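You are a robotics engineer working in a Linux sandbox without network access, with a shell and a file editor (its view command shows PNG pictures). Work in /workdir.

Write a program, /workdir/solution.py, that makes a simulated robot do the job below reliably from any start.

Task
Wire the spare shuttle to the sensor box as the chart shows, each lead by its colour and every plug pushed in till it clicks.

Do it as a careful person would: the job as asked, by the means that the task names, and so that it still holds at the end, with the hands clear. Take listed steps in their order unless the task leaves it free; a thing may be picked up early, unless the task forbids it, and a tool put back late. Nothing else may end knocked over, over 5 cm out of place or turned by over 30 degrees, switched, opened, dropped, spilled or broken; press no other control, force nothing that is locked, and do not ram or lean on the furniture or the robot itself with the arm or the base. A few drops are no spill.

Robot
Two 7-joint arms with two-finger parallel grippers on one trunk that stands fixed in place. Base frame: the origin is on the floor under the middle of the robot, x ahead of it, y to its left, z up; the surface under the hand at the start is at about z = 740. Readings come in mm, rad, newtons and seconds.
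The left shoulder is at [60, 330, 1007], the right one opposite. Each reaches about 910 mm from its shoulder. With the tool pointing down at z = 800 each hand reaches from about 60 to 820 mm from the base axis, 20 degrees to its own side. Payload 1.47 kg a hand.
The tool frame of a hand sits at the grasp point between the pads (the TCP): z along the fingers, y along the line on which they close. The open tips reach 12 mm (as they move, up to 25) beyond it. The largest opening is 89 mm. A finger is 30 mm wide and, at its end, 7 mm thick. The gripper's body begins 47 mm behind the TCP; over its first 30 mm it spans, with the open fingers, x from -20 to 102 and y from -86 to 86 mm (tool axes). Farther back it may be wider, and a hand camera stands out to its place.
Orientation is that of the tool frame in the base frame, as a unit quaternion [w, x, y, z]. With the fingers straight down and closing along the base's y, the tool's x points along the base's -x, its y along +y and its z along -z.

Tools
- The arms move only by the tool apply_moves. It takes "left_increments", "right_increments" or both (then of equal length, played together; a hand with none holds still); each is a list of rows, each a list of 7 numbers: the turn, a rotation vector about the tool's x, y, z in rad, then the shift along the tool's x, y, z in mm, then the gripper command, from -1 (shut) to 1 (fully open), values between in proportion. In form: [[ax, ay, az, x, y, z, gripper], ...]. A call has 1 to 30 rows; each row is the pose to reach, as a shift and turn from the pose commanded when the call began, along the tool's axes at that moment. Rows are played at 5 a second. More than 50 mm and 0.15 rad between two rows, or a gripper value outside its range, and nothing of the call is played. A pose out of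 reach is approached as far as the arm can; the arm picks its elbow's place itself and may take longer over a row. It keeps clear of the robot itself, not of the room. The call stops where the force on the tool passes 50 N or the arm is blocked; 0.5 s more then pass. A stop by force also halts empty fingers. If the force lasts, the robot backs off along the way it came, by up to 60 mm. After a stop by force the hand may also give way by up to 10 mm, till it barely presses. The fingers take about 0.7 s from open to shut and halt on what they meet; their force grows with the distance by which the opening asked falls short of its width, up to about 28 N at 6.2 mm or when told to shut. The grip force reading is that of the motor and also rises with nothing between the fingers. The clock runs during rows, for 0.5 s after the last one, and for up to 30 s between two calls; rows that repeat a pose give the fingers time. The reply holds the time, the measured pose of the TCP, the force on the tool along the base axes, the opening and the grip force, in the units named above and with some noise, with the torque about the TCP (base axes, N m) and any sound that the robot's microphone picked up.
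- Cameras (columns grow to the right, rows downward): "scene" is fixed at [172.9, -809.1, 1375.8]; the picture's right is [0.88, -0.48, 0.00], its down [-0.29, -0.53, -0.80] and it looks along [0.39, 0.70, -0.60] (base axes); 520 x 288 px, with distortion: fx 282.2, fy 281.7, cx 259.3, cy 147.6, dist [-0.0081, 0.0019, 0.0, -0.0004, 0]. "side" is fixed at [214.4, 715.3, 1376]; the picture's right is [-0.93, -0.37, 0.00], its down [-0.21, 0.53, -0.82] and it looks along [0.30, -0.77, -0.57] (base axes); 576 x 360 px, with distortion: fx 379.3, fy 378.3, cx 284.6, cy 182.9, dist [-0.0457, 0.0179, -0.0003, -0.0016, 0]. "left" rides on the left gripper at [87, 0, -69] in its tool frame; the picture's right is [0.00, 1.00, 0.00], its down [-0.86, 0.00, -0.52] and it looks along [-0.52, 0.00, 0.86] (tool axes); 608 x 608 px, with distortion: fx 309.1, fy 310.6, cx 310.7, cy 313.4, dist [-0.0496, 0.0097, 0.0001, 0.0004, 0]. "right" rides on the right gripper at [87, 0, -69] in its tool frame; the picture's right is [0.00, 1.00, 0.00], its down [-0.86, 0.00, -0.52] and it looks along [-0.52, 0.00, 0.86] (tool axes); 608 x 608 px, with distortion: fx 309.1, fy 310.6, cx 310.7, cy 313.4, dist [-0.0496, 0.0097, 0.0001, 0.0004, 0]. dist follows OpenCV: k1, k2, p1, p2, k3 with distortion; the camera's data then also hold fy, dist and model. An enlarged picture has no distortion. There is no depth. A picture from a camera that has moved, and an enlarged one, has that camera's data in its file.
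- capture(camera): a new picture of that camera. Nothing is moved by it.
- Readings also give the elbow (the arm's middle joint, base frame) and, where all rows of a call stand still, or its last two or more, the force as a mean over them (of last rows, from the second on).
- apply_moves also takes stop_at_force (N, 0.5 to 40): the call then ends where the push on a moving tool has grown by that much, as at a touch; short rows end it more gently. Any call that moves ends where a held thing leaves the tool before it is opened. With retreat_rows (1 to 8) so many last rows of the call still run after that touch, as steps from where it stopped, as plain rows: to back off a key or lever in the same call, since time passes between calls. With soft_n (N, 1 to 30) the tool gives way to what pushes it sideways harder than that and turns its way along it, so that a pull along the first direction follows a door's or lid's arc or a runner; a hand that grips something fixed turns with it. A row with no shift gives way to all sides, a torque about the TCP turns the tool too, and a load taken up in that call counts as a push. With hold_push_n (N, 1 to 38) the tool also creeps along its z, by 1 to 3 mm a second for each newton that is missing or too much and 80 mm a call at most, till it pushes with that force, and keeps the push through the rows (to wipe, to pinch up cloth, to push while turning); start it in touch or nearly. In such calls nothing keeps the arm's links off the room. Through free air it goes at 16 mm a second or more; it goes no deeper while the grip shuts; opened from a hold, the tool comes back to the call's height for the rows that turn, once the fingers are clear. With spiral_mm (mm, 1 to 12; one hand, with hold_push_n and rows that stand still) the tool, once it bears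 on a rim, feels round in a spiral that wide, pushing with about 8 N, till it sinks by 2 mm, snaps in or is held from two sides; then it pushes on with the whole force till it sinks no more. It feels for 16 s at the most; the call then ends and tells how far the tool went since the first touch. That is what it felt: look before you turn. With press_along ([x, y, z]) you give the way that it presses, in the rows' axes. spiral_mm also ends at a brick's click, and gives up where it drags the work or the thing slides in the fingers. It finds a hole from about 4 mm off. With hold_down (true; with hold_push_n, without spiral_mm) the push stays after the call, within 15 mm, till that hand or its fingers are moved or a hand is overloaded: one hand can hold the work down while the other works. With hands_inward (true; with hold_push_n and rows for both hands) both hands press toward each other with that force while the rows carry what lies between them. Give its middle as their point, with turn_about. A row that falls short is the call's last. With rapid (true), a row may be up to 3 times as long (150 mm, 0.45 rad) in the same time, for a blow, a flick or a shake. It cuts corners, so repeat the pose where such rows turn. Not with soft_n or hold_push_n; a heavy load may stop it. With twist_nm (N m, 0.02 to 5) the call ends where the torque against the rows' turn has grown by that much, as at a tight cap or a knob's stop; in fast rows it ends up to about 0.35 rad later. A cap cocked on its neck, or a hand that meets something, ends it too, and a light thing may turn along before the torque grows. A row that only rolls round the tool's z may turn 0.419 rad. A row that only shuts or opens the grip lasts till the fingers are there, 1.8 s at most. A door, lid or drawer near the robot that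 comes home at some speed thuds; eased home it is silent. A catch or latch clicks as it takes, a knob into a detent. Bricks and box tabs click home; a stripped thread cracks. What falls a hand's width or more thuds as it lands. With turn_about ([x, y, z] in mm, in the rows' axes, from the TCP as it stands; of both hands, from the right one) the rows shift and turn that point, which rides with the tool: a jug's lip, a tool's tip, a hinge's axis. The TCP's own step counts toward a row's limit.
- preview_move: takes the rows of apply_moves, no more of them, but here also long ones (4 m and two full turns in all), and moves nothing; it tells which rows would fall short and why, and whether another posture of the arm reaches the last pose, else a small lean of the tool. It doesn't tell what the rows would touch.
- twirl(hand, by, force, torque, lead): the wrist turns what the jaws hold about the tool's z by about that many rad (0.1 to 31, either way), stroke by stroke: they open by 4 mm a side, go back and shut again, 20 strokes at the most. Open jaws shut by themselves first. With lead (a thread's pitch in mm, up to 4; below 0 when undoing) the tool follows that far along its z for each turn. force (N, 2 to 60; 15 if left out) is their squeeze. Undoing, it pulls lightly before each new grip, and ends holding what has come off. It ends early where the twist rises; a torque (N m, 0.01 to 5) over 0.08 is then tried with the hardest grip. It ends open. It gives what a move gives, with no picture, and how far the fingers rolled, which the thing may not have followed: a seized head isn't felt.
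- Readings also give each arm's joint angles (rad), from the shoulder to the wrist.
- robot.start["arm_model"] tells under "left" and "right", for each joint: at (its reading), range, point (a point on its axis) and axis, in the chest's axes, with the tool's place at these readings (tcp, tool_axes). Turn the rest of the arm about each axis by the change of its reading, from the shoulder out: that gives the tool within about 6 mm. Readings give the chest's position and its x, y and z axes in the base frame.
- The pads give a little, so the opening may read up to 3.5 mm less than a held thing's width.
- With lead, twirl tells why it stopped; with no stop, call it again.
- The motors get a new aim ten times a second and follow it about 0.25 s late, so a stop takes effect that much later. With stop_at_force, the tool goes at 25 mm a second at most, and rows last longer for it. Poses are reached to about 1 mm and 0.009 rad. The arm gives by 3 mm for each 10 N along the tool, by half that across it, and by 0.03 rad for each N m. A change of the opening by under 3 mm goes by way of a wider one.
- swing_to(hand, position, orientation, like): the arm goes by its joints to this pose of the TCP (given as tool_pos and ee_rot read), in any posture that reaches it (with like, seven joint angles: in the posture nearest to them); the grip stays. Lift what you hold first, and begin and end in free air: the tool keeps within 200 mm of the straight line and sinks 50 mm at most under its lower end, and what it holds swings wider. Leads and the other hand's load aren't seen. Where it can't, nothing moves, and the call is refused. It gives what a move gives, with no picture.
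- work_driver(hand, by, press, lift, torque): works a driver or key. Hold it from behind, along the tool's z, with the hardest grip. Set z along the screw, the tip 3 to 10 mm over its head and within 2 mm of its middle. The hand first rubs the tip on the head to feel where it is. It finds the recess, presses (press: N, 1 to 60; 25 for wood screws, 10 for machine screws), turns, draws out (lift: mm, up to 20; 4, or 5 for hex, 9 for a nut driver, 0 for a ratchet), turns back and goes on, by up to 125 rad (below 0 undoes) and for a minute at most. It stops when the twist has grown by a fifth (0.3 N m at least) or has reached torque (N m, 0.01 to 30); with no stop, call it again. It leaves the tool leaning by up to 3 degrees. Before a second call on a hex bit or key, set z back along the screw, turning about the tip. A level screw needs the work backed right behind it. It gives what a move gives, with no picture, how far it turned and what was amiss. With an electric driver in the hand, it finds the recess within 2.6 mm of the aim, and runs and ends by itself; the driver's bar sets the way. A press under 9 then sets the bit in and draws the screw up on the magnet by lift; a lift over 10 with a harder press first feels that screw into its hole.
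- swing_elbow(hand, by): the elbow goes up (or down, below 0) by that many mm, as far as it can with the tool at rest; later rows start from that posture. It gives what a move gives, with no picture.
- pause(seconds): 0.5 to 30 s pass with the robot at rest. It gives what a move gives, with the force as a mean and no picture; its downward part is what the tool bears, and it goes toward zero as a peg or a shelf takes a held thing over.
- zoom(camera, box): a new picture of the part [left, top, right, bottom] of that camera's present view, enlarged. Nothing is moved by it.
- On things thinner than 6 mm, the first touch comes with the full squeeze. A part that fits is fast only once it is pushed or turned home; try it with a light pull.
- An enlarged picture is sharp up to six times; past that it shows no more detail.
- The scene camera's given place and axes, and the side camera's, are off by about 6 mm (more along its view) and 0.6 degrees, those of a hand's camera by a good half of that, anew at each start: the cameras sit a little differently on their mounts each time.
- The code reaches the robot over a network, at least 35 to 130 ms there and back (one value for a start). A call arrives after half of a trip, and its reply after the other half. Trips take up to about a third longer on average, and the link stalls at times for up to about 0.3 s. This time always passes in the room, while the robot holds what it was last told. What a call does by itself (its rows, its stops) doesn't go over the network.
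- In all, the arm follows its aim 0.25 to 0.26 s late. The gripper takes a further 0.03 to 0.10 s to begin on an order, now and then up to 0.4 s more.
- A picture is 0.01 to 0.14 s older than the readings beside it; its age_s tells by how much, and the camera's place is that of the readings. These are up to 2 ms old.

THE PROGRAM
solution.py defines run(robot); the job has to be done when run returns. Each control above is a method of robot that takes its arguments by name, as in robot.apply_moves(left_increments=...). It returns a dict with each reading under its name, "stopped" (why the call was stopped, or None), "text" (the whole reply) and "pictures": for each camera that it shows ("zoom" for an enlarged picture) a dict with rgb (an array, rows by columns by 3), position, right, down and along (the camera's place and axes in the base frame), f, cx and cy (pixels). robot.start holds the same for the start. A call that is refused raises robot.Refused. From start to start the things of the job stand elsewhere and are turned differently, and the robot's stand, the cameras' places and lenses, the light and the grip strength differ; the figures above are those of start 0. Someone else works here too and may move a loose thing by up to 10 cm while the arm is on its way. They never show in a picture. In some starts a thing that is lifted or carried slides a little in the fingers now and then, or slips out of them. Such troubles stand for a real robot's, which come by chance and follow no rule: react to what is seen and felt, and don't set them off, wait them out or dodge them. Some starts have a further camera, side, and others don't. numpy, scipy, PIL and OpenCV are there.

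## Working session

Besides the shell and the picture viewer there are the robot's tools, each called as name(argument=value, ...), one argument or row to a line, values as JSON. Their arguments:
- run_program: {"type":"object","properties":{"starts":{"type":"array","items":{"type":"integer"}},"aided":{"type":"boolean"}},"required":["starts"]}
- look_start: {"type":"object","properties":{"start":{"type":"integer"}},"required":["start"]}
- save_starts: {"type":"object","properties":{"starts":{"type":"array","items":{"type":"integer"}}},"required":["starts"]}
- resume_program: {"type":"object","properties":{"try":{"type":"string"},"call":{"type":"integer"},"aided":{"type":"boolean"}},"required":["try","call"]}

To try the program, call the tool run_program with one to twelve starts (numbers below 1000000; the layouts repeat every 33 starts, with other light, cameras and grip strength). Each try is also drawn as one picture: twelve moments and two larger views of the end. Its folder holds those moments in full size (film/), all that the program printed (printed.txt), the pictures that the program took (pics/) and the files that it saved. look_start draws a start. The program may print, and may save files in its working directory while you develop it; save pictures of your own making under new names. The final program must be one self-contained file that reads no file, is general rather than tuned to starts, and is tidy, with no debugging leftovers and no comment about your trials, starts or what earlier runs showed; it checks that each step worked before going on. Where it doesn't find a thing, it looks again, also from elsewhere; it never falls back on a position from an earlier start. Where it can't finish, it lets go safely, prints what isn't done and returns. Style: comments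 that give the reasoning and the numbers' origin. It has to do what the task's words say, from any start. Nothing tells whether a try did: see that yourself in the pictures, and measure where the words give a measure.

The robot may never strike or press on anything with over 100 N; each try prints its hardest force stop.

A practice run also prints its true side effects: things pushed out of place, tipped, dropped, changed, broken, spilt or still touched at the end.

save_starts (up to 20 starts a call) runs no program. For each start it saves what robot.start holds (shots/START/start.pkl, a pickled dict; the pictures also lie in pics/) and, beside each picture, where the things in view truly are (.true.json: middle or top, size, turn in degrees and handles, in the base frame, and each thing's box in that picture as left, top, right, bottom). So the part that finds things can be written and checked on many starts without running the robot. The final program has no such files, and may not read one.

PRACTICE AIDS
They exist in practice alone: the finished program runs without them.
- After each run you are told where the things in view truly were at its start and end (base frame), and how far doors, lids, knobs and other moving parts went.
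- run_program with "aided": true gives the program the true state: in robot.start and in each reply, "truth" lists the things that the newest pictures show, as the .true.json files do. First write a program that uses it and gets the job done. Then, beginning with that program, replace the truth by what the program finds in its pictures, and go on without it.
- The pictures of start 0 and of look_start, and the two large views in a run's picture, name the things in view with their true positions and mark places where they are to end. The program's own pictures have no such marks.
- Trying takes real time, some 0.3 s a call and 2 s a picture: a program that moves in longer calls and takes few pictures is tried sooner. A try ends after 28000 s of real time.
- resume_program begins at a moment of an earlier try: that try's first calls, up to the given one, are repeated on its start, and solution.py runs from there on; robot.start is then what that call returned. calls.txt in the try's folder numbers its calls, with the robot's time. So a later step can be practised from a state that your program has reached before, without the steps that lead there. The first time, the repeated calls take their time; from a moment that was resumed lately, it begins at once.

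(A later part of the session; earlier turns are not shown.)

```bash
cd /workdir && cat src/e_job.py
```

```text
# ---------------------------------------------------------------- the job

class Job:
    def __init__(self, robot):
        self.robot = robot
        self.arms = {side: Arm(robot, side) for side in SIDES}
        self.bench, self.wiring, self.colour_of = None, {}, {}
        self.clicked, self.doubtful = set(), set()
        # Since the last click: the places of failed grips on a "plug" or a "cable", of "sightings" that a closer
        # look did not bear out and, under each colour, of the pulls on that lead.
        self.setbacks = defaultdict(list)

    def alone(self, arm):
        for other in self.arms.values():
            if other is not arm:
                other.park()
        return arm

    def nearer_arm(self, pose):
        return self.arms["left" if pose.place[1] > 0 else "right"]

    # ---- looking

    def find_bench(self):
        """Find the row of sockets roughly from two high views, then exactly from six near ones of each hand."""
        for x, y, pitch in ((430, 220, 0.45), (360, 260, 0.4), (520, 200, 0.5)):
            for arm in self.arms.values():
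                arm.travel(Pose(np.array([x, arm.sign * y, 1020.0]), 0, pitch))
                arm.move(opening=89, rest=2)
            views = [(side, arm.look()) for side, arm in self.arms.items()]
            evidence, bench = find_row([view for _, view in views])
            DEBUG("row", evidence, bench.middle, bench.yaw)
            if evidence < 3:
                continue
            # Turning the camera about all three axes tells its mount's errors from the bench's place.
            for (side, arm), left in zip(self.arms.items(), (110, -170)):
                self.alone(arm)
                for distance, yaw, pitch, roll in ((280, 0.45, 0.55, 0), (280, -0.45, 0.55, 0), (250, 0, 0.65, 0.35),
                                                   (250, 0, 0.65, -0.35), (250, 0, 0.8, 0), (240, 0, 0.25, 0)):
                    pose = viewpoint(bench.point(left=left), distance, bench.yaw + yaw, pitch, roll)
                    if arm.kinematics.room([pose], Stance()) > LEAST_ROOM:
                        views += [(side, view) for view in self.look_from(arm, pose)]
                arm.park()
            for reach in (14, 3):
                mounts, bench, trusted = adjust(views, bench, reach)
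            DEBUG("bench", len(views), bench.middle, bench.yaw, trusted)
            if trusted:
                for side, arm in self.arms.items():
                    arm.mount = mounts[side]
                self.bench = bench
                return
        raise Trouble("the row of sockets was not found")

    def find_chart(self):
        """The chart stands behind the box, its middle about 160 mm above the table."""
        for left, distance in ((0, 470), (120, 440), (-120, 440), (0, 520)):
            pose = viewpoint(self.bench.point(-170, left, TABLE_Z + 160), distance, self.bench.yaw, 1.0)
            arm = self.alone(self.nearer_arm(pose))
            for view in self.look_from(arm, pose):
                wiring = read_chart(view.rgb) or read_chart(arm.look([110, 40, 510, 440]).rgb)
                if wiring:
                    print("chart:", ", ".join(f"{colour} {port} - {name}" for colour, (port, name) in wiring.items()))
                    self.wiring = wiring
                    self.colour_of = {name: colour for colour, ends in wiring.items() for name in ends}
                    return
        raise Trouble("the chart could not be read")

    @staticmethod
    def look_from(arm, pose, stance=None):
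        """The view from a pose, taken at rest, in a list; that is empty if the arm can't get there."""
        try:
            arm.travel(pose, stance)
        except Trouble as trouble:
            print(trouble)
            return []
        arm.move(opening=89, rest=2)
        return [arm.look()]

    def overview(self, before, shift):
        """Three maps from 390 mm above the table, which together show it along the whole bench."""
        left, right, middle = (Pose(self.bench.point(before, along + shift, TABLE_Z + 320), self.bench.yaw)
                               for along in (310, -345, -20))
        # The hand that has just worked is the lower one, and gets out of the other's way first.
        stops = sorted(zip(self.arms.values(), (left, right)), key=lambda stop: stop[0].place[2])
        views = [view for arm, pose in (*stops, (self.nearer_arm(middle), middle)) for view in self.look_from(arm, pose)]
        return [TableMap(view, self.bench, view.place + 70 * self.bench.inward, (220, 330)) for view in views]

    def survey(self):
        """See which sockets are filled and find all other plugs, from up to three sets of places."""
        tables, sightings, filled, plugs = [], [], None, []
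        for before, shift in ((150, 0), (230, 130), (230, -130)):
            maps = self.overview(before, shift)
            if not maps:
                continue
            tables += maps
            if filled is None:
                filled = self.check_sockets(maps)
            sightings += [plug for table in maps for colour in COLOURS for plug in table.plugs(colour)
                          if self.setbacks_at("sightings", plug.place, 12) < 2]
            plugs = [truest(plug, sightings) for colour, ends in self.wiring.items()
                     for plug in distinct([plug for plug in sightings if plug.colour == colour])[:len({*ends} - {*filled})]]
            if len(plugs) + len(filled) == len(ALONG_ROW) and all(plug.score > 0.6 for plug in plugs):
                break
        if not tables:
            raise Trouble("no hand can get above the table")
        scene = Scene(plugs, filled)
        for name, colour in filled.items():
            if not {*self.wiring[colour]} <= {*filled}:
                scene.follow(max((table.end_of_cable(colour, name) for table in tables), key=lambda plug: len(plug.cable)))
        DEBUG_SCENE(scene, tables[:3])
        return scene

    def check_sockets(self, tables):
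        """{socket: colour} for the plugs that have clicked in and are still there."""
        pops = sum(arm.pops for arm in self.arms.values())
        lost = set()
        for name in self.clicked:
            socket, inward = self.bench.socket(name), self.bench.inward
            table = min(tables, key=lambda table: table.sideways(socket))
            skin = plug_skin(table.view, socket + PIN_DEPTH * inward, inward, np.arange(24, 40, 0.5)) / table.white
            ring_shows = find_ring(table.view, socket, self.bench.yaw, 3)[1] > 0.6
            colour_lacks = colour_share(skin, self.colour_of[name]) < 0.5
            DEBUG_IF(ring_shows or colour_lacks, "NOTE socket", name, ring_shows, colour_lacks, pops)
            # A plug that comes out pops; without that, one sign alone may be a cable in the way.
            if (ring_shows and colour_lacks) or (pops and (ring_shows or colour_lacks)):
                lost.add(name)
        self.clicked -= lost
        if pops > len(lost):
            self.doubtful |= self.clicked
        for arm in self.arms.values():
            arm.pops = 0
        return {name: self.colour_of[name] for name in self.clicked}

    def look_down(self, arm, stance, grip):
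        """A map from 220 mm above a grip. The camera is behind the hand, which goes as far ahead as it can."""
        for ahead in (52, 25, 0):
            pose = Pose(level(grip.place + ahead * heading(grip.yaw + stance.turn), LOOK_Z), grip.yaw)
            if arm.kinematics.room([pose], stance) > LEAST_ROOM:
                for view in self.look_from(self.alone(arm), pose, stance):
                    return TableMap(view, self.bench, grip.place, (100, 100))
        raise Trouble(f"the {arm.side} hand can't get above {np.round(grip.place)}")

    # ---- choosing a hand

    def choose_hand(self, *poses):
        """The arm and stance that best come down to the first of some poses and get through them all, or None."""
        options = []
        for arm, stance in itertools.product(self.arms.values(), STANCES):
            if all(self.bench.admits(HAND_CAMERA, pose.place, pose.yaw + stance.turn)
                   for pose in poses if pose.place[2] < SOCKET_Z):
                room = arm.kinematics.room([*poses, Pose(level(poses[0].place, LOOK_Z), poses[0].yaw)], stance)
                own_side = arm.sign * np.mean([pose.place[1] for pose in poses])
                merit = room + 2e-4 * own_side - 0.05 * ELBOWS.index(stance.elbows) - 0.15 * stance.reversed
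                if room > LEAST_ROOM:
                    options.append((merit, arm, stance))
        return max(options, key=lambda option: option[0])[1:] if options else None

    def seat(self, name):
        """The hand's pose on a plug that is home."""
        return Pose(self.bench.point(TIP_AHEAD - PIN_DEPTH, ALONG_ROW[name], SOCKET_Z + 19), self.bench.yaw)

    # ---- handling

    def descend(self, arm, place, yaw, opening, lift):
        """Lower the open fingers astride a place until their tips are `lift` mm above the table.

        For a small lift they feel for the table. The legs get slower, and each is aimed anew."""
        arm.move(level(place, 870), level(place, 818), yaw=yaw, opening=opening)
        for z, step in ((790, 5), (782, 4), (TOUCH_Z + (lift if lift > 3 else -4), 3)):
            if arm.stopped or arm.move(level(place, z), step=step, stop_at_force=5):
                break
        height = arm.place[2] - TOUCH_Z
        DEBUG("descend", height, arm.place[:2] - place, bool(arm.stopped))
        if height > max(lift, 4) + 2.5:
            raise Trouble(f"the fingers met something {height:.0f} mm above the table")
        if arm.stopped:
            arm.move(arm.place + min(lift, 1.5) * UP)

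    @staticmethod
    def let_go(arm, ease=0.0):
        """Open, shift by `ease` and draw the hand up. A cable looped round the fingers slides off if they close."""
        arm.move(opening=26, rest=2)
        if arm.move(arm.place + ease, level(arm.place + ease, LOOK_Z + 20), step=5, stop_at_force=GENTLE):
            DEBUG("NOTE let_go stopped", arm.place)
            arm.move(arm.place - 8 * UP, opening=8 if arm.place[2] > CARRY_Z else 26, rest=3)
            arm.move(level(arm.place, LOOK_Z + 20), step=5, stop_at_force=2 * GENTLE)

    @staticmethod
    def held_tip(arm, colour, below, white):
        """The tip of the held plug in the tool's axes; trouble if the plug is gone or another lead is caught on it.

        `below` is how far under the TCP the plug lay, and `white` the table's shade in this camera."""
        if not 13 < arm.width < 16.5:
            raise Trouble(f"the fingers are {arm.width:.0f} mm apart, not 15 as on a plug")
        way, row = (1, 377) if arm.stance.reversed else (-1, 427)
        view = arm.look([245, row - 65, 375, row + 65])
        forward, tip = way * arm.axes[:, 0], arm.place + arm.axes @ [way * TIP_AHEAD, 0, below]
        # Between the fingers there is about two thirds of the light.
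        skin = plug_skin(view, tip, forward, np.arange(12, 42, 0.5)) / (0.67 * white)
        caught = [other for other in HUES if other != colour and colour_share(skin, other) > 0.07]
        shift, contrast = collar_shift(view, tip, forward)
        DEBUG_HELD(view, "held", arm.width, shift, contrast, caught, way)
        if caught:
            raise Trouble(f"the {caught[0]} lead is caught on the {colour} plug")
        if contrast < 0.3 or abs(shift) > 9:
            raise Trouble(f"the {colour} plug sits badly in the fingers")
        # The grip is true to about 2 mm along the plug. The rest of the shift is a plug that sits higher or lower,
        # as when it lay on a cable: it is nearer or farther along the line of sight.
        sight = tip + (shift - COLLAR_END) * forward + PLUG_RADIUS * UP - view.place
        excess = shift - 2.3 * np.tanh(shift / 3)
        return arm.axes.T @ (tip + shift * forward - excess * sight / (sight @ forward) - arm.place)

    def carry(self, arm, goal, yaw, height=CARRY_Z):
        """Up, across and down with something in the hand. If that is held back, the hand gives way again."""
        start = arm.place
        # Near the sockets the way up slants outward, so that a plug's tip clears them however it is turned.
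        up = level(start, height) - np.clip(TIP_AHEAD + 12 - self.bench.before(start), 0, 20) * self.bench.inward
        stopped = arm.move(up, level(goal, height), goal, yaw=yaw, step=12, stop_at_force=GENTLE)
        DEBUG("carry", arm.place - goal, arm.width, bool(stopped), arm.heard)
        if stopped:
            back = start - arm.place
            arm.move(arm.place + back * 25 / max(np.linalg.norm(back), 25), step=5, stop_at_force=2 * GENTLE)
            raise Trouble("the lead was held back or left the fingers on its way")

    def push_home(self, arm, force):
        """Push towards the sockets; the catch takes at about 13 N. Returns whether it clicked."""
        arm.move(arm.place + 22 * self.bench.inward, step=1.5, rest=2, stop_at_force=force)
        return "snap" in arm.heard

    def insert(self, arm, name, find_tip):
        """Push the held plug straight into a socket or, if that fails, feel for the hole."""
        socket, inward = self.bench.socket(name), self.bench.inward

        def offset():
            return arm.place + arm.axes @ tip - socket

        for search in (False, True):
            tip = find_tip()
            # The joints' play shifts the hand by up to 3 mm when it sets off in a new direction. Creeping up in
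            # steps, each aimed anew from the readings, takes that up before the pin gets to the hole.
            for distance in (8, 5.5, 3.5, 2, 1.5):
                arm.move(socket - distance * inward - arm.axes @ tip, step=3, stop_at_force=6)
                if distance <= 2 and np.hypot(offset() @ self.bench.left, offset()[2]) < 0.6:
                    break
            if search:
                arm.play([(np.zeros(3), arm.aim_axes)], rest=5, hold_push_n=18, spiral_mm=5,
                         press_along=[float(np.sign(tip[0])), 0, 0])
            clicked = "snap" in arm.heard if search else self.push_home(arm, 20)
            DEBUG("push", search, offset(), arm.heard)
            # A pin that is half way in but a little askew takes more.
            if not clicked and offset() @ inward > PIN_DEPTH / 2:
                clicked = self.push_home(arm, 32)
                DEBUG("push hard", offset(), arm.heard)
            if clicked and offset() @ inward > PIN_DEPTH / 2:
                return
            arm.move(arm.place - (offset() @ inward + 12) * inward, step=3, rest=2)
        raise Trouble(f"the plug did not click into {name}")

    def put_back(self, arm, place, yaw):
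        """Lay the held plug down where it was taken from or, if the way there is barred, where the hand is."""
        try:
            self.carry(arm, place + 10 * UP, yaw)
        except Trouble as trouble:
            print(trouble)
        arm.move(level(arm.place, place[2]), step=4, stop_at_force=GENTLE)

    def setbacks_at(self, kind, place, distance):
        return sum(np.linalg.norm(place[:2] - other[:2]) < distance for other in self.setbacks[kind])

    def plug_in(self, scene, plug, name, care):
        """Pick a plug up and push it into its socket; False, with nothing moved, if it can't be gripped there."""
        if not plug.score or self.setbacks_at("plug", plug.place, 12):
            return False
        for yaw in unwound_yaws(scene, self.bench, plug, name):
            grip = Pose(level(plug.place, TOUCH_Z), yaw)
            hand = self.choose_hand(grip, self.seat(name))
            DEBUG("STEP", plug.colour, name, plug.place, np.degrees(yaw), plug.score, hand and (hand[0].side, round(hand[1].turn / np.pi), hand[1].elbows[0]), care.berth, care.cost)
            if hand:
                break
        else:
            return False
        arm, table = hand[0], self.look_down(*hand, grip)
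        seen = next((other for other in table.plugs(plug.colour) if np.linalg.norm(other.place - plug.place) < 12), plug)
        body, yaw = seen.place, grip.yaw + wrap(seen.yaw - grip.yaw)
        around = Surroundings(table, scene, plug, care.berth)
        DEBUG("close", body, np.degrees(yaw), seen is not plug and seen.score, around.on_plug(body, yaw), around.beside_plug(body, yaw))
        if around.on_plug(body, yaw) > care.stray or abs(yaw - grip.yaw) > 0.5:
            return False
        self.setbacks["sightings" if seen is plug else "plug"].append(plug.place)
        if seen is plug:
            raise Trouble(f"the {plug.colour} plug is no longer where it was seen")
        # With a cable lying right beside the plug, the tips stay just above that cable.
        lift = 4.5 if around.beside_plug(body, yaw) > SPECK else 1.5
        self.descend(arm, body - GRIP_BEHIND * heading(yaw)[:2], yaw, PICK_OPENING, lift)
        arm.move(opening=0, rest=2)
        origin = arm.place
        find_tip = partial(self.held_tip, arm, plug.colour, origin[2] - PLUG_Z, table.white)
        reach = tool_axes(self.bench.yaw + arm.stance.turn) @ find_tip()
        try:
            self.carry(arm, self.bench.socket(name) - 12 * self.bench.inward - reach, self.bench.yaw)
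            self.insert(arm, name, find_tip)
        except Trouble:
            if arm.width > 3:
                self.put_back(arm, origin, yaw)
            raise
        self.clicked.add(name)
        self.doubtful.discard(name)
        self.let_go(arm, -WIND_UP * self.bench.inward)
        return True

    def plan_pull(self, scene, plug, name, care):
        """The best (point of the cable, grip there, goal, hand) for pulling a plug into the open, or None."""
        around = Surroundings(plug.table, scene, plug, care.berth)
        spots = plug.cable[:70]
        # The fingers need room, and the nearer they are to the plug, the surer it follows. Its boot ends at point 4.
        costs = 4 * ndimage.maximum_filter1d(np.tanh(around.on_cable(spots[:, :2], spots[:, 2]) / 30), 3)
        costs += np.arange(len(spots)) / 30
        # A cable that is caught on another springs back after a short pull, so each further one is longer.
        least = min(40 + 35 * len(self.setbacks[plug.colour]), 110)
        chosen, best, bound = [], None, care.cost
        for k in np.argsort(costs):
            if k >= 4 and all(abs(k - other) > 2 for other in chosen) and not self.setbacks_at("cable", spots[k], 15):
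                chosen.append(k)
        for k in (k for k in chosen if costs[k] < bound):
            grip = Pose(level(spots[k], TOUCH_Z), wrap(spots[k, 2]))
            for cost, place, yaw, body in pulls(scene, plug, name, around, k, least)[:24:2]:
                goal = Pose(level(place, TOUCH_Z + 6), grip.yaw + yaw - spots[k, 2])
                midway = Pose((grip.place + goal.place) / 2, (grip.yaw + goal.yaw) / 2)
                if costs[k] + cost > bound:
                    break
                hand = self.choose_hand(grip, midway, goal)
                if hand and self.choose_hand(Pose(level(body, TOUCH_Z), wrap(yaw)), self.seat(name)):
                    best, bound = (k, grip, goal, hand), costs[k] + cost
                    break
        DEBUG("plans", best and best[0], bound)
        return best

    def pull_clear(self, scene, plug, name, care):
        """Pull a plug by its cable to where it can be gripped; False, with nothing moved, if there is no way."""
        while plan := self.plan_pull(scene, plug, name, care):
            k, grip, goal, (arm, stance) = plan
            DEBUG("pull", plug.colour, k, grip.place[:2], np.degrees(grip.yaw), goal.place[:2], np.degrees(goal.yaw), arm.side, round(stance.turn / np.pi))
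            self.setbacks["cable"].append(grip.place)
            table = self.look_down(arm, stance, grip)
            start = plug.cable[max(k - 6, 0)]
            run = table.trace(plug.colour, start[:2], start[2])[4:10]
            if not len(run):
                raise Trouble(f"the {plug.colour} cable is no longer where it was seen")
            hindrance = Surroundings(table, scene, plug, care.berth).on_cable(run[:, :2], run[:, 2])
            best = np.argmin(hindrance + 0.2 * gap(run[:, :2], grip.place[None, :2]))
            DEBUG("cable", run[best], hindrance)
            if hindrance[best] > 3 * SPECK:
                continue
            self.descend(arm, run[best, :2], grip.yaw + wrap(run[best, 2] - grip.yaw), 18, 0.7)
            arm.move(opening=0, rest=2)
            DEBUG("cable width", arm.width)
            if not 0.8 < arm.width < 11:
                raise Trouble(f"the fingers are {arm.width:.0f} mm apart, not on the {plug.colour} cable")
            self.setbacks[plug.colour].append(grip.place)
            self.carry(arm, goal.place, goal.yaw, TOUCH_Z + 17)  # the tips pass over a lying plug
            self.let_go(arm)
            return True
        return False

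    def press_again(self, name):
        """Grip a plug in its socket and push it, in case it was the one that popped."""
        seat = self.seat(name)
        hand = self.choose_hand(seat)
        if not hand:
            raise Trouble(f"no hand reaches {name}")
        arm, stance = hand
        self.alone(arm).travel(Pose(level(seat.place, LOOK_Z), seat.yaw), stance)
        arm.move(level(seat.place, CARRY_Z), opening=PICK_OPENING)
        if arm.move(seat.place, step=4, stop_at_force=GENTLE):
            raise Trouble(f"the fingers met something at {name}")
        arm.move(opening=0, rest=2)
        if arm.width < 8:
            self.clicked.discard(name)
            raise Trouble(f"there is no plug in {name}")
        self.push_home(arm, 20)
        DEBUG("NOTE pressed", name, arm.place - seat.place, arm.heard)
        self.let_go(arm, -WIND_UP * self.bench.inward)

    def step(self, scene, cares):
        """Do the most promising thing; False if there is none."""
        order = lead_order(scene, self.bench, self.wiring)
        for colour, care in [*itertools.product(order, cares), *itertools.product(order, [LAST_RESORT])]:
            for plug, name in end_order(scene, self.bench, colour, self.wiring[colour]):
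                if self.plug_in(scene, plug, name, care) or self.pull_clear(scene, plug, name, care):
                    return True
        return False

    def wire(self):
        """Ten steps would do if nothing were in the way; it gives up after twelve in a row without a click."""
        most, fruitless = 0, 0
        while fruitless < 12:
            scene = self.survey()
            fruitless += 1
            if len(scene.filled) > most:
                most, fruitless = len(scene.filled), 0
                self.setbacks.clear()
            try:
                if len(scene.filled) < len(ALONG_ROW):
                    if not self.step(scene, (CHOOSY, LENIENT) if fruitless < 3 else (LENIENT,)):
                        self.setbacks.clear()
                        raise Trouble("no loose plug can be got at")
                elif not self.doubtful:
                    return
                while len(self.clicked) == len(ALONG_ROW) and self.doubtful:
                    self.press_again(self.doubtful.pop())
            except (Trouble, self.robot.Refused) as trouble:
                print(f"{trouble}; looking again")
                DEBUG("TROUBLE", trouble)
                self.hands_off()
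        raise Trouble("nothing more could be done")

    def hands_off(self):
        for arm in self.arms.values():
            if arm.opening < 80 and arm.place[2] < LOOK_Z:
                self.let_go(arm)


def run(robot):
    job = Job(robot)
    for task in ((job.find_bench, job.find_chart, job.wire), (job.hands_off,), *([arm.park] for arm in job.arms.values())):
        try:
            for part in task:
                part()
        except (Trouble, robot.Refused) as trouble:
            print(trouble)
    missing = [name for name in ALONG_ROW if name not in job.clicked]
    if missing:
        print("not done: no plug in " + ", ".join(missing))
    elif job.doubtful:
        print("not done: a plug may have come loose in " + ", ".join(sorted(job.doubtful)))
    else:
        print("all ten plugs are in")
```

```bash
cd /workdir && cat src/a_geom.py
```

```text
"""Wire the spare shuttle to the sensor box as the chart shows.

The hands' cameras first find the row of sockets, whose rings also serve to correct the cameras' mounts, and read
the chart. Then, until every socket is filled, the table is surveyed from above and one thing is done: a plug is
picked up and pushed in till it clicks or, if the fingers can't get at it, it is pulled into the open by its cable.

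Lengths are in mm, angles in rad, forces in N. A yaw is a heading on the table, 0 along the base's x.
"""
import itertools
from collections import defaultdict
from dataclasses import dataclass
from functools import partial

import cv2
import numpy as np
from PIL import Image, ImageDraw, ImageFont
from scipy import ndimage
from scipy.optimize import least_squares, linear_sum_assignment
from scipy.spatial.transform import Rotation

UP = np.array([0.0, 0.0, 1.0])
SIDES = {"left": 1, "right": -1}

# The robot, from its description and from pictures that one hand took of the other. Outlines are made of strips
# (back, front, inner, outer) on either side of the TCP, the camera being behind.
TABLE_Z = 740.0
CAMERA_AT = np.array([87.0, 0.0, -69.0])
CAMERA_AXES = np.array([[0, 1, 0], [-0.8557, 0, -0.5175], [-0.5175, 0, 0.8557]]).T
HAND_BODY = ((-30, 23, 0, 25), (-22, 16, 25, 52), (-8, 8, 52, 62))  # what is lower than the box's top at a pick
HAND_CAMERA = ((-108, -30, 0, 30),)
TOUCH_Z = TABLE_Z + 25  # nearly shut, the fingers reach 25 mm beyond the TCP
LEAST_ROOM = 0.1  # to any joint's limit
ELBOWS = ((0.7, 1.1), (0.0, -0.45))  # leaning out frees the wrist from its lower limit, leaning in from its upper

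# The bench's make, measured in calibrated pictures; where it stands is found anew each time.
SOCKET_Z = TABLE_Z + 40
FIXTURES = {  # each socket's place along the row, to the left of port 3
    "box": {"1": 80, "2": 40, "3": 0, "4": -40, "5": -80},
    "valve": {"VALVE OUT": 300, "VALVE BACK": 200},
    "shuttle": {"HOME SENSOR": -195, "PART SENSOR": -275, "END SENSOR": -355},
}
ALONG_ROW = {name: left for fixture in FIXTURES.values() for name, left in fixture.items()}
FIXTURE_SPANS = [(-125, 125), (160, 345), (-415, -145)]  # their ends along the row; the box is 85 mm tall
TABLE_DEPTH = 340.0  # from the sockets to the table's near edge

# The leads' make, measured likewise. From the tip: the pin, a bright collar, 22 mm of coloured body, a boot.
PIN_DEPTH, COLLAR_END, PLUG_RADIUS = 11.5, 20.0, 7.5
PLUG_Z = TABLE_Z + 7.7
CABLE_LENGTH, BEND_RADIUS = 450.0, 60.0
ALOFT = 150.0  # so far from its socket a wired cable is still off the table
HUES = {  # hue and its tolerance in degrees, saturation
    "yellow": (50, 16, 0.76), "orange": (14, 20, 0.74), "green": (137, 40, 0.54), "blue": (221, 35, 0.63)}
COLOURS = (*HUES, "black")

# Least likeness (0..1) to the patterns of a plug and of a socket's ring; a clear sight of either gives over 0.85.
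PLUG_MATCH, RING_MATCH = 0.5, 0.72
SPECK = 10.0  # mm2 of stray colour that mean nothing; a cable across a plug's pin covers 18, across its body 45

# Handling. The 30 mm wide fingers hold the plug's body and leave its collar just free.
GRIP_BEHIND, TIP_AHEAD = 4.0, 33.5  # the TCP behind the body's middle as it is seen, the tip ahead of the TCP
PICK_OPENING = 24.0  # 4.5 mm of play on either side, and it still fits between plugs 40 mm apart
CARRY_Z = 832.0  # the finger tips pass 20 mm above seated plugs
LOOK_Z = 900.0
WIND_UP = 9.0  # after a push the hand is aimed up to 7 mm beyond where it is, and would rub on the box
GENTLE = 4.5  # a pull of 11 N unseats a plug, and a stop comes a quarter of a second late


class Trouble(Exception):
    """A step did not work; the text says what was seen or felt."""


def heading(yaw):
    return np.array([np.cos(yaw), np.sin(yaw), 0.0])


def leftward(yaw):
    return np.array([-np.sin(yaw), np.cos(yaw), 0.0])


def wrap(angle):
    return (angle + np.pi) % (2 * np.pi) - np.pi


def level(place, z):
    return np.array([place[0], place[1], z])


def ramp(value, zero, one):
    return np.clip((value - zero) / (one - zero), 0, 1)


def lattice(*ranges):
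    """All combinations of some lists of numbers, one to a row."""
    return np.stack(np.meshgrid(*ranges, indexing="ij"), -1).reshape(-1, len(ranges))


def rectangle(back, front, inner, outer, cell=1.5):
    """Points (ahead, to the left) that fill a strip on either side of an axis."""
    def span(a, b):
        return np.linspace(a, b, int(np.ceil((b - a) / cell)) + 1)
    return lattice(span(back, front), np.unique(np.r_[span(inner, outer), -span(inner, outer)]))


def placed(points, place, yaw):
    """Points (ahead, to the left) as x, y in the room, for one pose or for arrays of them."""
    cos, sin = np.cos(yaw)[..., None], np.sin(yaw)[..., None]
    ahead, left = points.T
    return np.asarray(place)[..., None, :2] + np.stack([cos * ahead - sin * left, sin * ahead + cos * left], -1)


# ---------------------------------------------------------------- the arms and their cameras

def tool_axes(yaw=0.0, pitch=0.0, roll=0.0):
    """Fingers down and the camera behind them; a pitch swings the fingers forward."""
    return Rotation.from_euler("ZYX", [yaw, -pitch, roll]).as_matrix() @ np.diag([-1.0, 1.0, -1.0])


@dataclass
class Stance:
    """How an arm takes its poses. `turn` is added to every yaw: a whole turn winds the wrist the other way,
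    and a half turn reverses the hand, so that its camera is ahead."""
    turn: float = 0.0
    elbows: tuple = ELBOWS[0]

    @property
    def reversed(self):
        return bool(np.cos(self.turn) < 0)


STANCES = [Stance(half_turns * np.pi, elbows) for half_turns in (0, 1, -1, 2, -2, 3, -3) for elbows in ELBOWS]


@dataclass
class Pose:
    """A place for the TCP and how the hand is turned. Yaws aren't wrapped: their difference is the turn made."""
    place: np.ndarray
    yaw: float
    pitch: float = 0.0
    roll: float = 0.0

    def axes(self, stance):
        return tool_axes(self.yaw + stance.turn, self.pitch, self.roll)


class View:
    """A picture with its camera; `mount` corrects the camera's place (turn, then shift, camera axes)."""

    def __init__(self, picture, mount=None):
        self.rgb = picture["rgb"]
        self.given = (np.array(picture["position"], float),
                      np.array([picture["right"], picture["down"], picture["along"]], float).T)
        self.focal = np.array([picture["f"], picture.get("fy", picture["f"])])
        self.centre = np.array([picture["cx"], picture["cy"]])
        self.dist = np.array(picture.get("dist", np.zeros(5)), float)
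        self.set_mount(np.zeros(6) if mount is None else mount)

    def set_mount(self, mount):
        place, axes = self.given
        self.place = place + axes @ mount[3:]
        self.axes = axes @ Rotation.from_rotvec(mount[:3]).as_matrix()

    def project(self, points):
        q = (points - self.place) @ self.axes
        depth = np.maximum(q[..., 2], 1.0)
        x, y = np.clip(q[..., 0] / depth, -2, 2), np.clip(q[..., 1] / depth, -2, 2)
        k1, k2, p1, p2, _ = self.dist
        r2 = x * x + y * y
        radial = 1 + k1 * r2 + k2 * r2 * r2
        u = x * radial + 2 * p1 * x * y + p2 * (r2 + 2 * x * x)
        v = y * radial + p1 * (r2 + 2 * y * y) + 2 * p2 * x * y
        return np.stack([u, v], -1) * self.focal + self.centre

    def clear_part(self):
        """1 in the part of a hand's plain picture that its own open fingers leave free."""
        part = np.zeros(self.rgb.shape[:2], np.float32)
        part[1:350, 1:-1] = 1
        part[350:500, 215:400] = 1
        return part

    def sample(self, points, image=None):
        """The image at a 2-d grid of points in the room; black outside the picture."""
        uv = self.project(points).astype(np.float32)
        return cv2.remap(self.rgb if image is None else image, uv[..., 0], uv[..., 1], cv2.INTER_LINEAR)


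class Kinematics:
    """One arm's joints, from the robot's own model, to choose postures before moving."""

    def __init__(self, start, side):
        model = start["arm_model"][side]
        chest, origin = np.array(start["chest axes"]).T, np.array(start["chest position"])
        self.sign = SIDES[side]
        self.zero, self.range = np.array(model["at"]), np.array(model["range"])
        self.points = np.array(model["point"]) @ chest.T + origin
        self.axes = np.array(model["axis"]) @ chest.T
        self.tcp, self.tool = chest @ model["tcp"] + origin, chest @ np.array(model["tool_axes"]).T

    def forward(self, q):
        turns = Rotation.from_rotvec(self.axes * (q - self.zero)[:, None]).as_matrix()
        rot, shift, points, axes = np.eye(3), np.zeros(3), [], []
        for turn, point, axis in zip(turns, self.points, self.axes):
            points.append(rot @ point + shift)
            axes.append(rot @ axis)
            shift = shift + rot @ (point - turn @ point)
            rot = rot @ turn
        return rot @ self.tcp + shift, rot @ self.tool, np.array(points), np.array(axes)

    def swivel(self, elbow, wrist):
        """How far the elbow leans outward, about the line from the shoulder to the wrist."""
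        line = wrist - self.points[0]
        line = line / np.linalg.norm(line, axis=-1, keepdims=True)
        up = UP - line * line[..., 2:]
        out = self.sign * np.cross(up, line)
        arm = elbow - self.points[0]
        return np.arctan2((arm * out).sum(-1), (arm * up).sum(-1))

    def inverse(self, place, axes, swivel, wrist):
        """Joint angles for a pose with the elbow up and leaning so far out, the last near `wrist`; or None."""
        q = np.array([-self.sign * self.azimuth(place) - swivel, 0.7, 1.2 * swivel, 1.8, -swivel, 1.0, wrist])
        for _ in range(30):
            tcp, tool, points, joints = self.forward(q)
            lean = self.swivel(points[3], points[4])
            error = np.r_[(place - tcp) / 300, Rotation.from_matrix(axes @ tool.T).as_rotvec(), swivel - lean]
            if np.abs(error).max() < 2e-3:
                return q
            order = np.arange(7)[:, None]
            elbows = points[3] + 1e-4 * np.cross(joints, points[3] - points) * (order < 3)
            wrists = points[4] + 1e-4 * np.cross(joints, points[4] - points) * (order < 4)
            jacobian = np.vstack([np.cross(joints, tcp - points).T / 300, joints.T,
                                  (self.swivel(elbows, wrists) - lean) / 1e-4])
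            step = jacobian.T @ np.linalg.solve(jacobian @ jacobian.T + 1e-4 * np.eye(7), error)
            q = q + step * min(1.0, 0.4 / np.abs(step).max())
        return None

    def azimuth(self, place):
        dx, dy = place[:2] - self.points[0][:2]
        return np.arctan2(dy, dx)

    def posture(self, pose, stance):
        """The best joint angles for a pose and their room to the limits; (None, -1) if there are none."""
        best = (None, -1.0)
        for swivel in stance.elbows:
            # The wrist is at the end of its single turn when the hand heads straight away from the shoulder.
            wrist = -np.pi + self.sign * (pose.yaw + stance.turn - self.azimuth(pose.place)) + 0.6 * swivel
            q = self.inverse(pose.place, pose.axes(stance), swivel, wrist) if abs(wrist) < np.pi + 0.5 else None
            if q is not None:
                room = min((q - self.range[:, 0]).min(), (self.range[:, 1] - q).min(), (q[3] - 0.7) / 2)
                best = max(best, (q, room), key=lambda option: option[1])
            if best[1] > 0.25:
                break
        return best

    def room(self, poses, stance):
        """The least room to the limits at any of some poses, up to an ample 0.3 rad."""
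        room = 0.3
        for pose in poses:
            if room > LEAST_ROOM:
                room = min(room, self.posture(pose, stance)[1])
        return room


class Arm:
    """Moves one hand in the base frame and keeps its newest readings."""

    def __init__(self, robot, side):
        self.robot, self.side, self.sign = robot, side, SIDES[side]
        self.kinematics = Kinematics(robot.start, side)
        self.mount = np.zeros(6)
        self.opening, self.pops = 89.0, 0
        self.parking = Pose(np.array([380.0, self.sign * 430, 1050]), self.sign * 0.5)
        self.read(robot.start)
        self.aim_axes, self.yaw, self.stance = self.axes, 0.0, Stance()

    def read(self, reply):
        key = self.side + "_"
        w, x, y, z = reply[key + "ee_rot"]
        self.place = np.array(reply[key + "tool_pos"], float)
        self.axes = Rotation.from_quat([x, y, z, w]).as_matrix()
        self.width = reply[key + "gripper_width"]
        self.wrist = reply[key + "joint angles"][6]
        self.stopped, self.heard = reply.get("stopped"), reply.get("heard") or ""
        self.pops += self.heard.count("pop")
        self.reply = reply  # DEV

    def play(self, poses, rest=0, **options):
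        """Play (shift, axes) pairs as rows, the shifts being in base axes; then `rest` still rows."""
        grip = float(np.clip(self.opening / 44.5 - 1, -1, 1))
        rows = [[*map(float, Rotation.from_matrix(self.aim_axes.T @ axes).as_rotvec()),
                 *map(float, self.aim_axes.T @ shift), grip] for shift, axes in poses]
        rows += rows[-1:] * rest
        self.read(self.robot.apply_moves(**{self.side + "_increments": rows}, **options))
        # Rows count from the commanded pose; after a turn that fell short only the measured one is known.
        short = Rotation.from_matrix(poses[-1][1].T @ self.axes).magnitude() > 0.02
        self.aim_axes = self.axes if short else poses[-1][1]
        self.yaw += wrap(np.arctan2(-self.aim_axes[0, 1], self.aim_axes[1, 1]) - self.stance.turn - self.yaw)

    def path(self, places, yaw, step):
        """Poses along straight lines through places; the turn to `yaw` is spread over the longest leg."""
        corners = np.array([self.place, *places], float) - self.place
        lengths = np.linalg.norm(np.diff(corners, axis=0), axis=1)
        turn = 0.0 if yaw is None else yaw - self.yaw
        poses = []
        for leg, length in enumerate(lengths):
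            turning = leg == lengths.argmax()
            # At 0.1 rad a row, no call turns by half a turn or more.
            count = int(np.ceil(max(length / step, turning * abs(turn) / 0.1, 1)))
            for t in np.arange(1, count + 1) / count:
                share = t if turning else float(leg > lengths.argmax())
                axes = self.aim_axes if yaw is None else tool_axes(self.yaw + share * turn + self.stance.turn)
                poses.append((corners[leg] + t * (corners[leg + 1] - corners[leg]), axes))
        return poses

    def move(self, *places, yaw=None, opening=None, step=40.0, rest=1, **options):
        """Go through some places; returns why the move was stopped, or None."""
        if opening is not None:
            self.opening = opening
        poses = self.path(places or [self.place], yaw, step)
        while True:
            now, poses = poses[:30 - rest], poses[30 - rest:]
            self.play(now, 0 if poses else rest, **options)
            if self.stopped or not poses:
                return self.stopped
            poses = [(shift - now[-1][0], axes) for shift, axes in poses]

    def swing(self, pose, stance):
        """Go to a pose by the joints; False if the arm can't."""
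        joints, room = self.kinematics.posture(pose, stance)
        if room < 0.02:
            return False
        x, y, z, w = map(float, Rotation.from_matrix(pose.axes(stance)).as_quat())
        try:
            self.read(self.robot.swing_to(hand=self.side, position=[*map(float, pose.place)],
                                          orientation=[w, x, y, z], like=[*map(float, joints)]))
        except self.robot.Refused:
            return False
        self.aim_axes, self.yaw, self.stance = pose.axes(stance), pose.yaw, stance
        if self.stopped:
            self.aim_axes = self.axes
            raise Trouble(f"the {self.side} arm was stopped on its way: {self.stopped}")
        return True

    def travel(self, pose, stance=None):
        """Go through free air to a pose; if no stance is given, in the first that has the camera behind."""
        stance = stance or next((option for option in STANCES if not option.reversed
                                 and self.kinematics.room([pose], option) > LEAST_ROOM), Stance())
        joints, room = self.kinematics.posture(pose, stance)
        if room < 0.02:
            raise Trouble(f"the {self.side} arm can't reach {np.round(pose.place)}")
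        # Winding the wrist round sweeps the hand's camera in a wide circle: that is done high up.
        if abs(joints[6] - self.wrist) > 2.5 and min(pose.place[2], self.place[2]) < 950:
            self.rise()
            self.swing(Pose(level(pose.place, max(pose.place[2], 1000)), pose.yaw, pose.pitch, pose.roll), stance)
        if not self.swing(pose, stance):
            self.rise()
            self.swing(self.parking, Stance())
            if not self.swing(pose, stance):
                raise Trouble(f"the {self.side} arm finds no way to {np.round(pose.place)}")

    def rise(self):
        if self.place[2] < 990:
            self.move(level(self.place, 1000))

    def park(self):
        if np.linalg.norm(self.place - self.parking.place) > 5:
            self.travel(self.parking, Stance())

    def look(self, box=None):
        """A picture from the hand's camera, or an enlarged one of a part of its view."""
        reply = self.robot.zoom(camera=self.side, box=box) if box else self.robot.capture(camera=self.side)
        self.pops += (reply.get("heard") or "").count("pop")
        return View(reply["pictures"]["zoom" if box else self.side], self.mount)


def viewpoint(target, distance, yaw, pitch, roll=0.0):
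    """The pose in which the hand's camera sees a point a little above its picture's middle, clear of the fingers."""
    axes = tool_axes(yaw, pitch, roll)
    sight = axes @ CAMERA_AXES @ np.array([0.0, -0.2, 0.98])
    return Pose(target - distance * sight - axes @ CAMERA_AT, yaw, pitch, roll)
```

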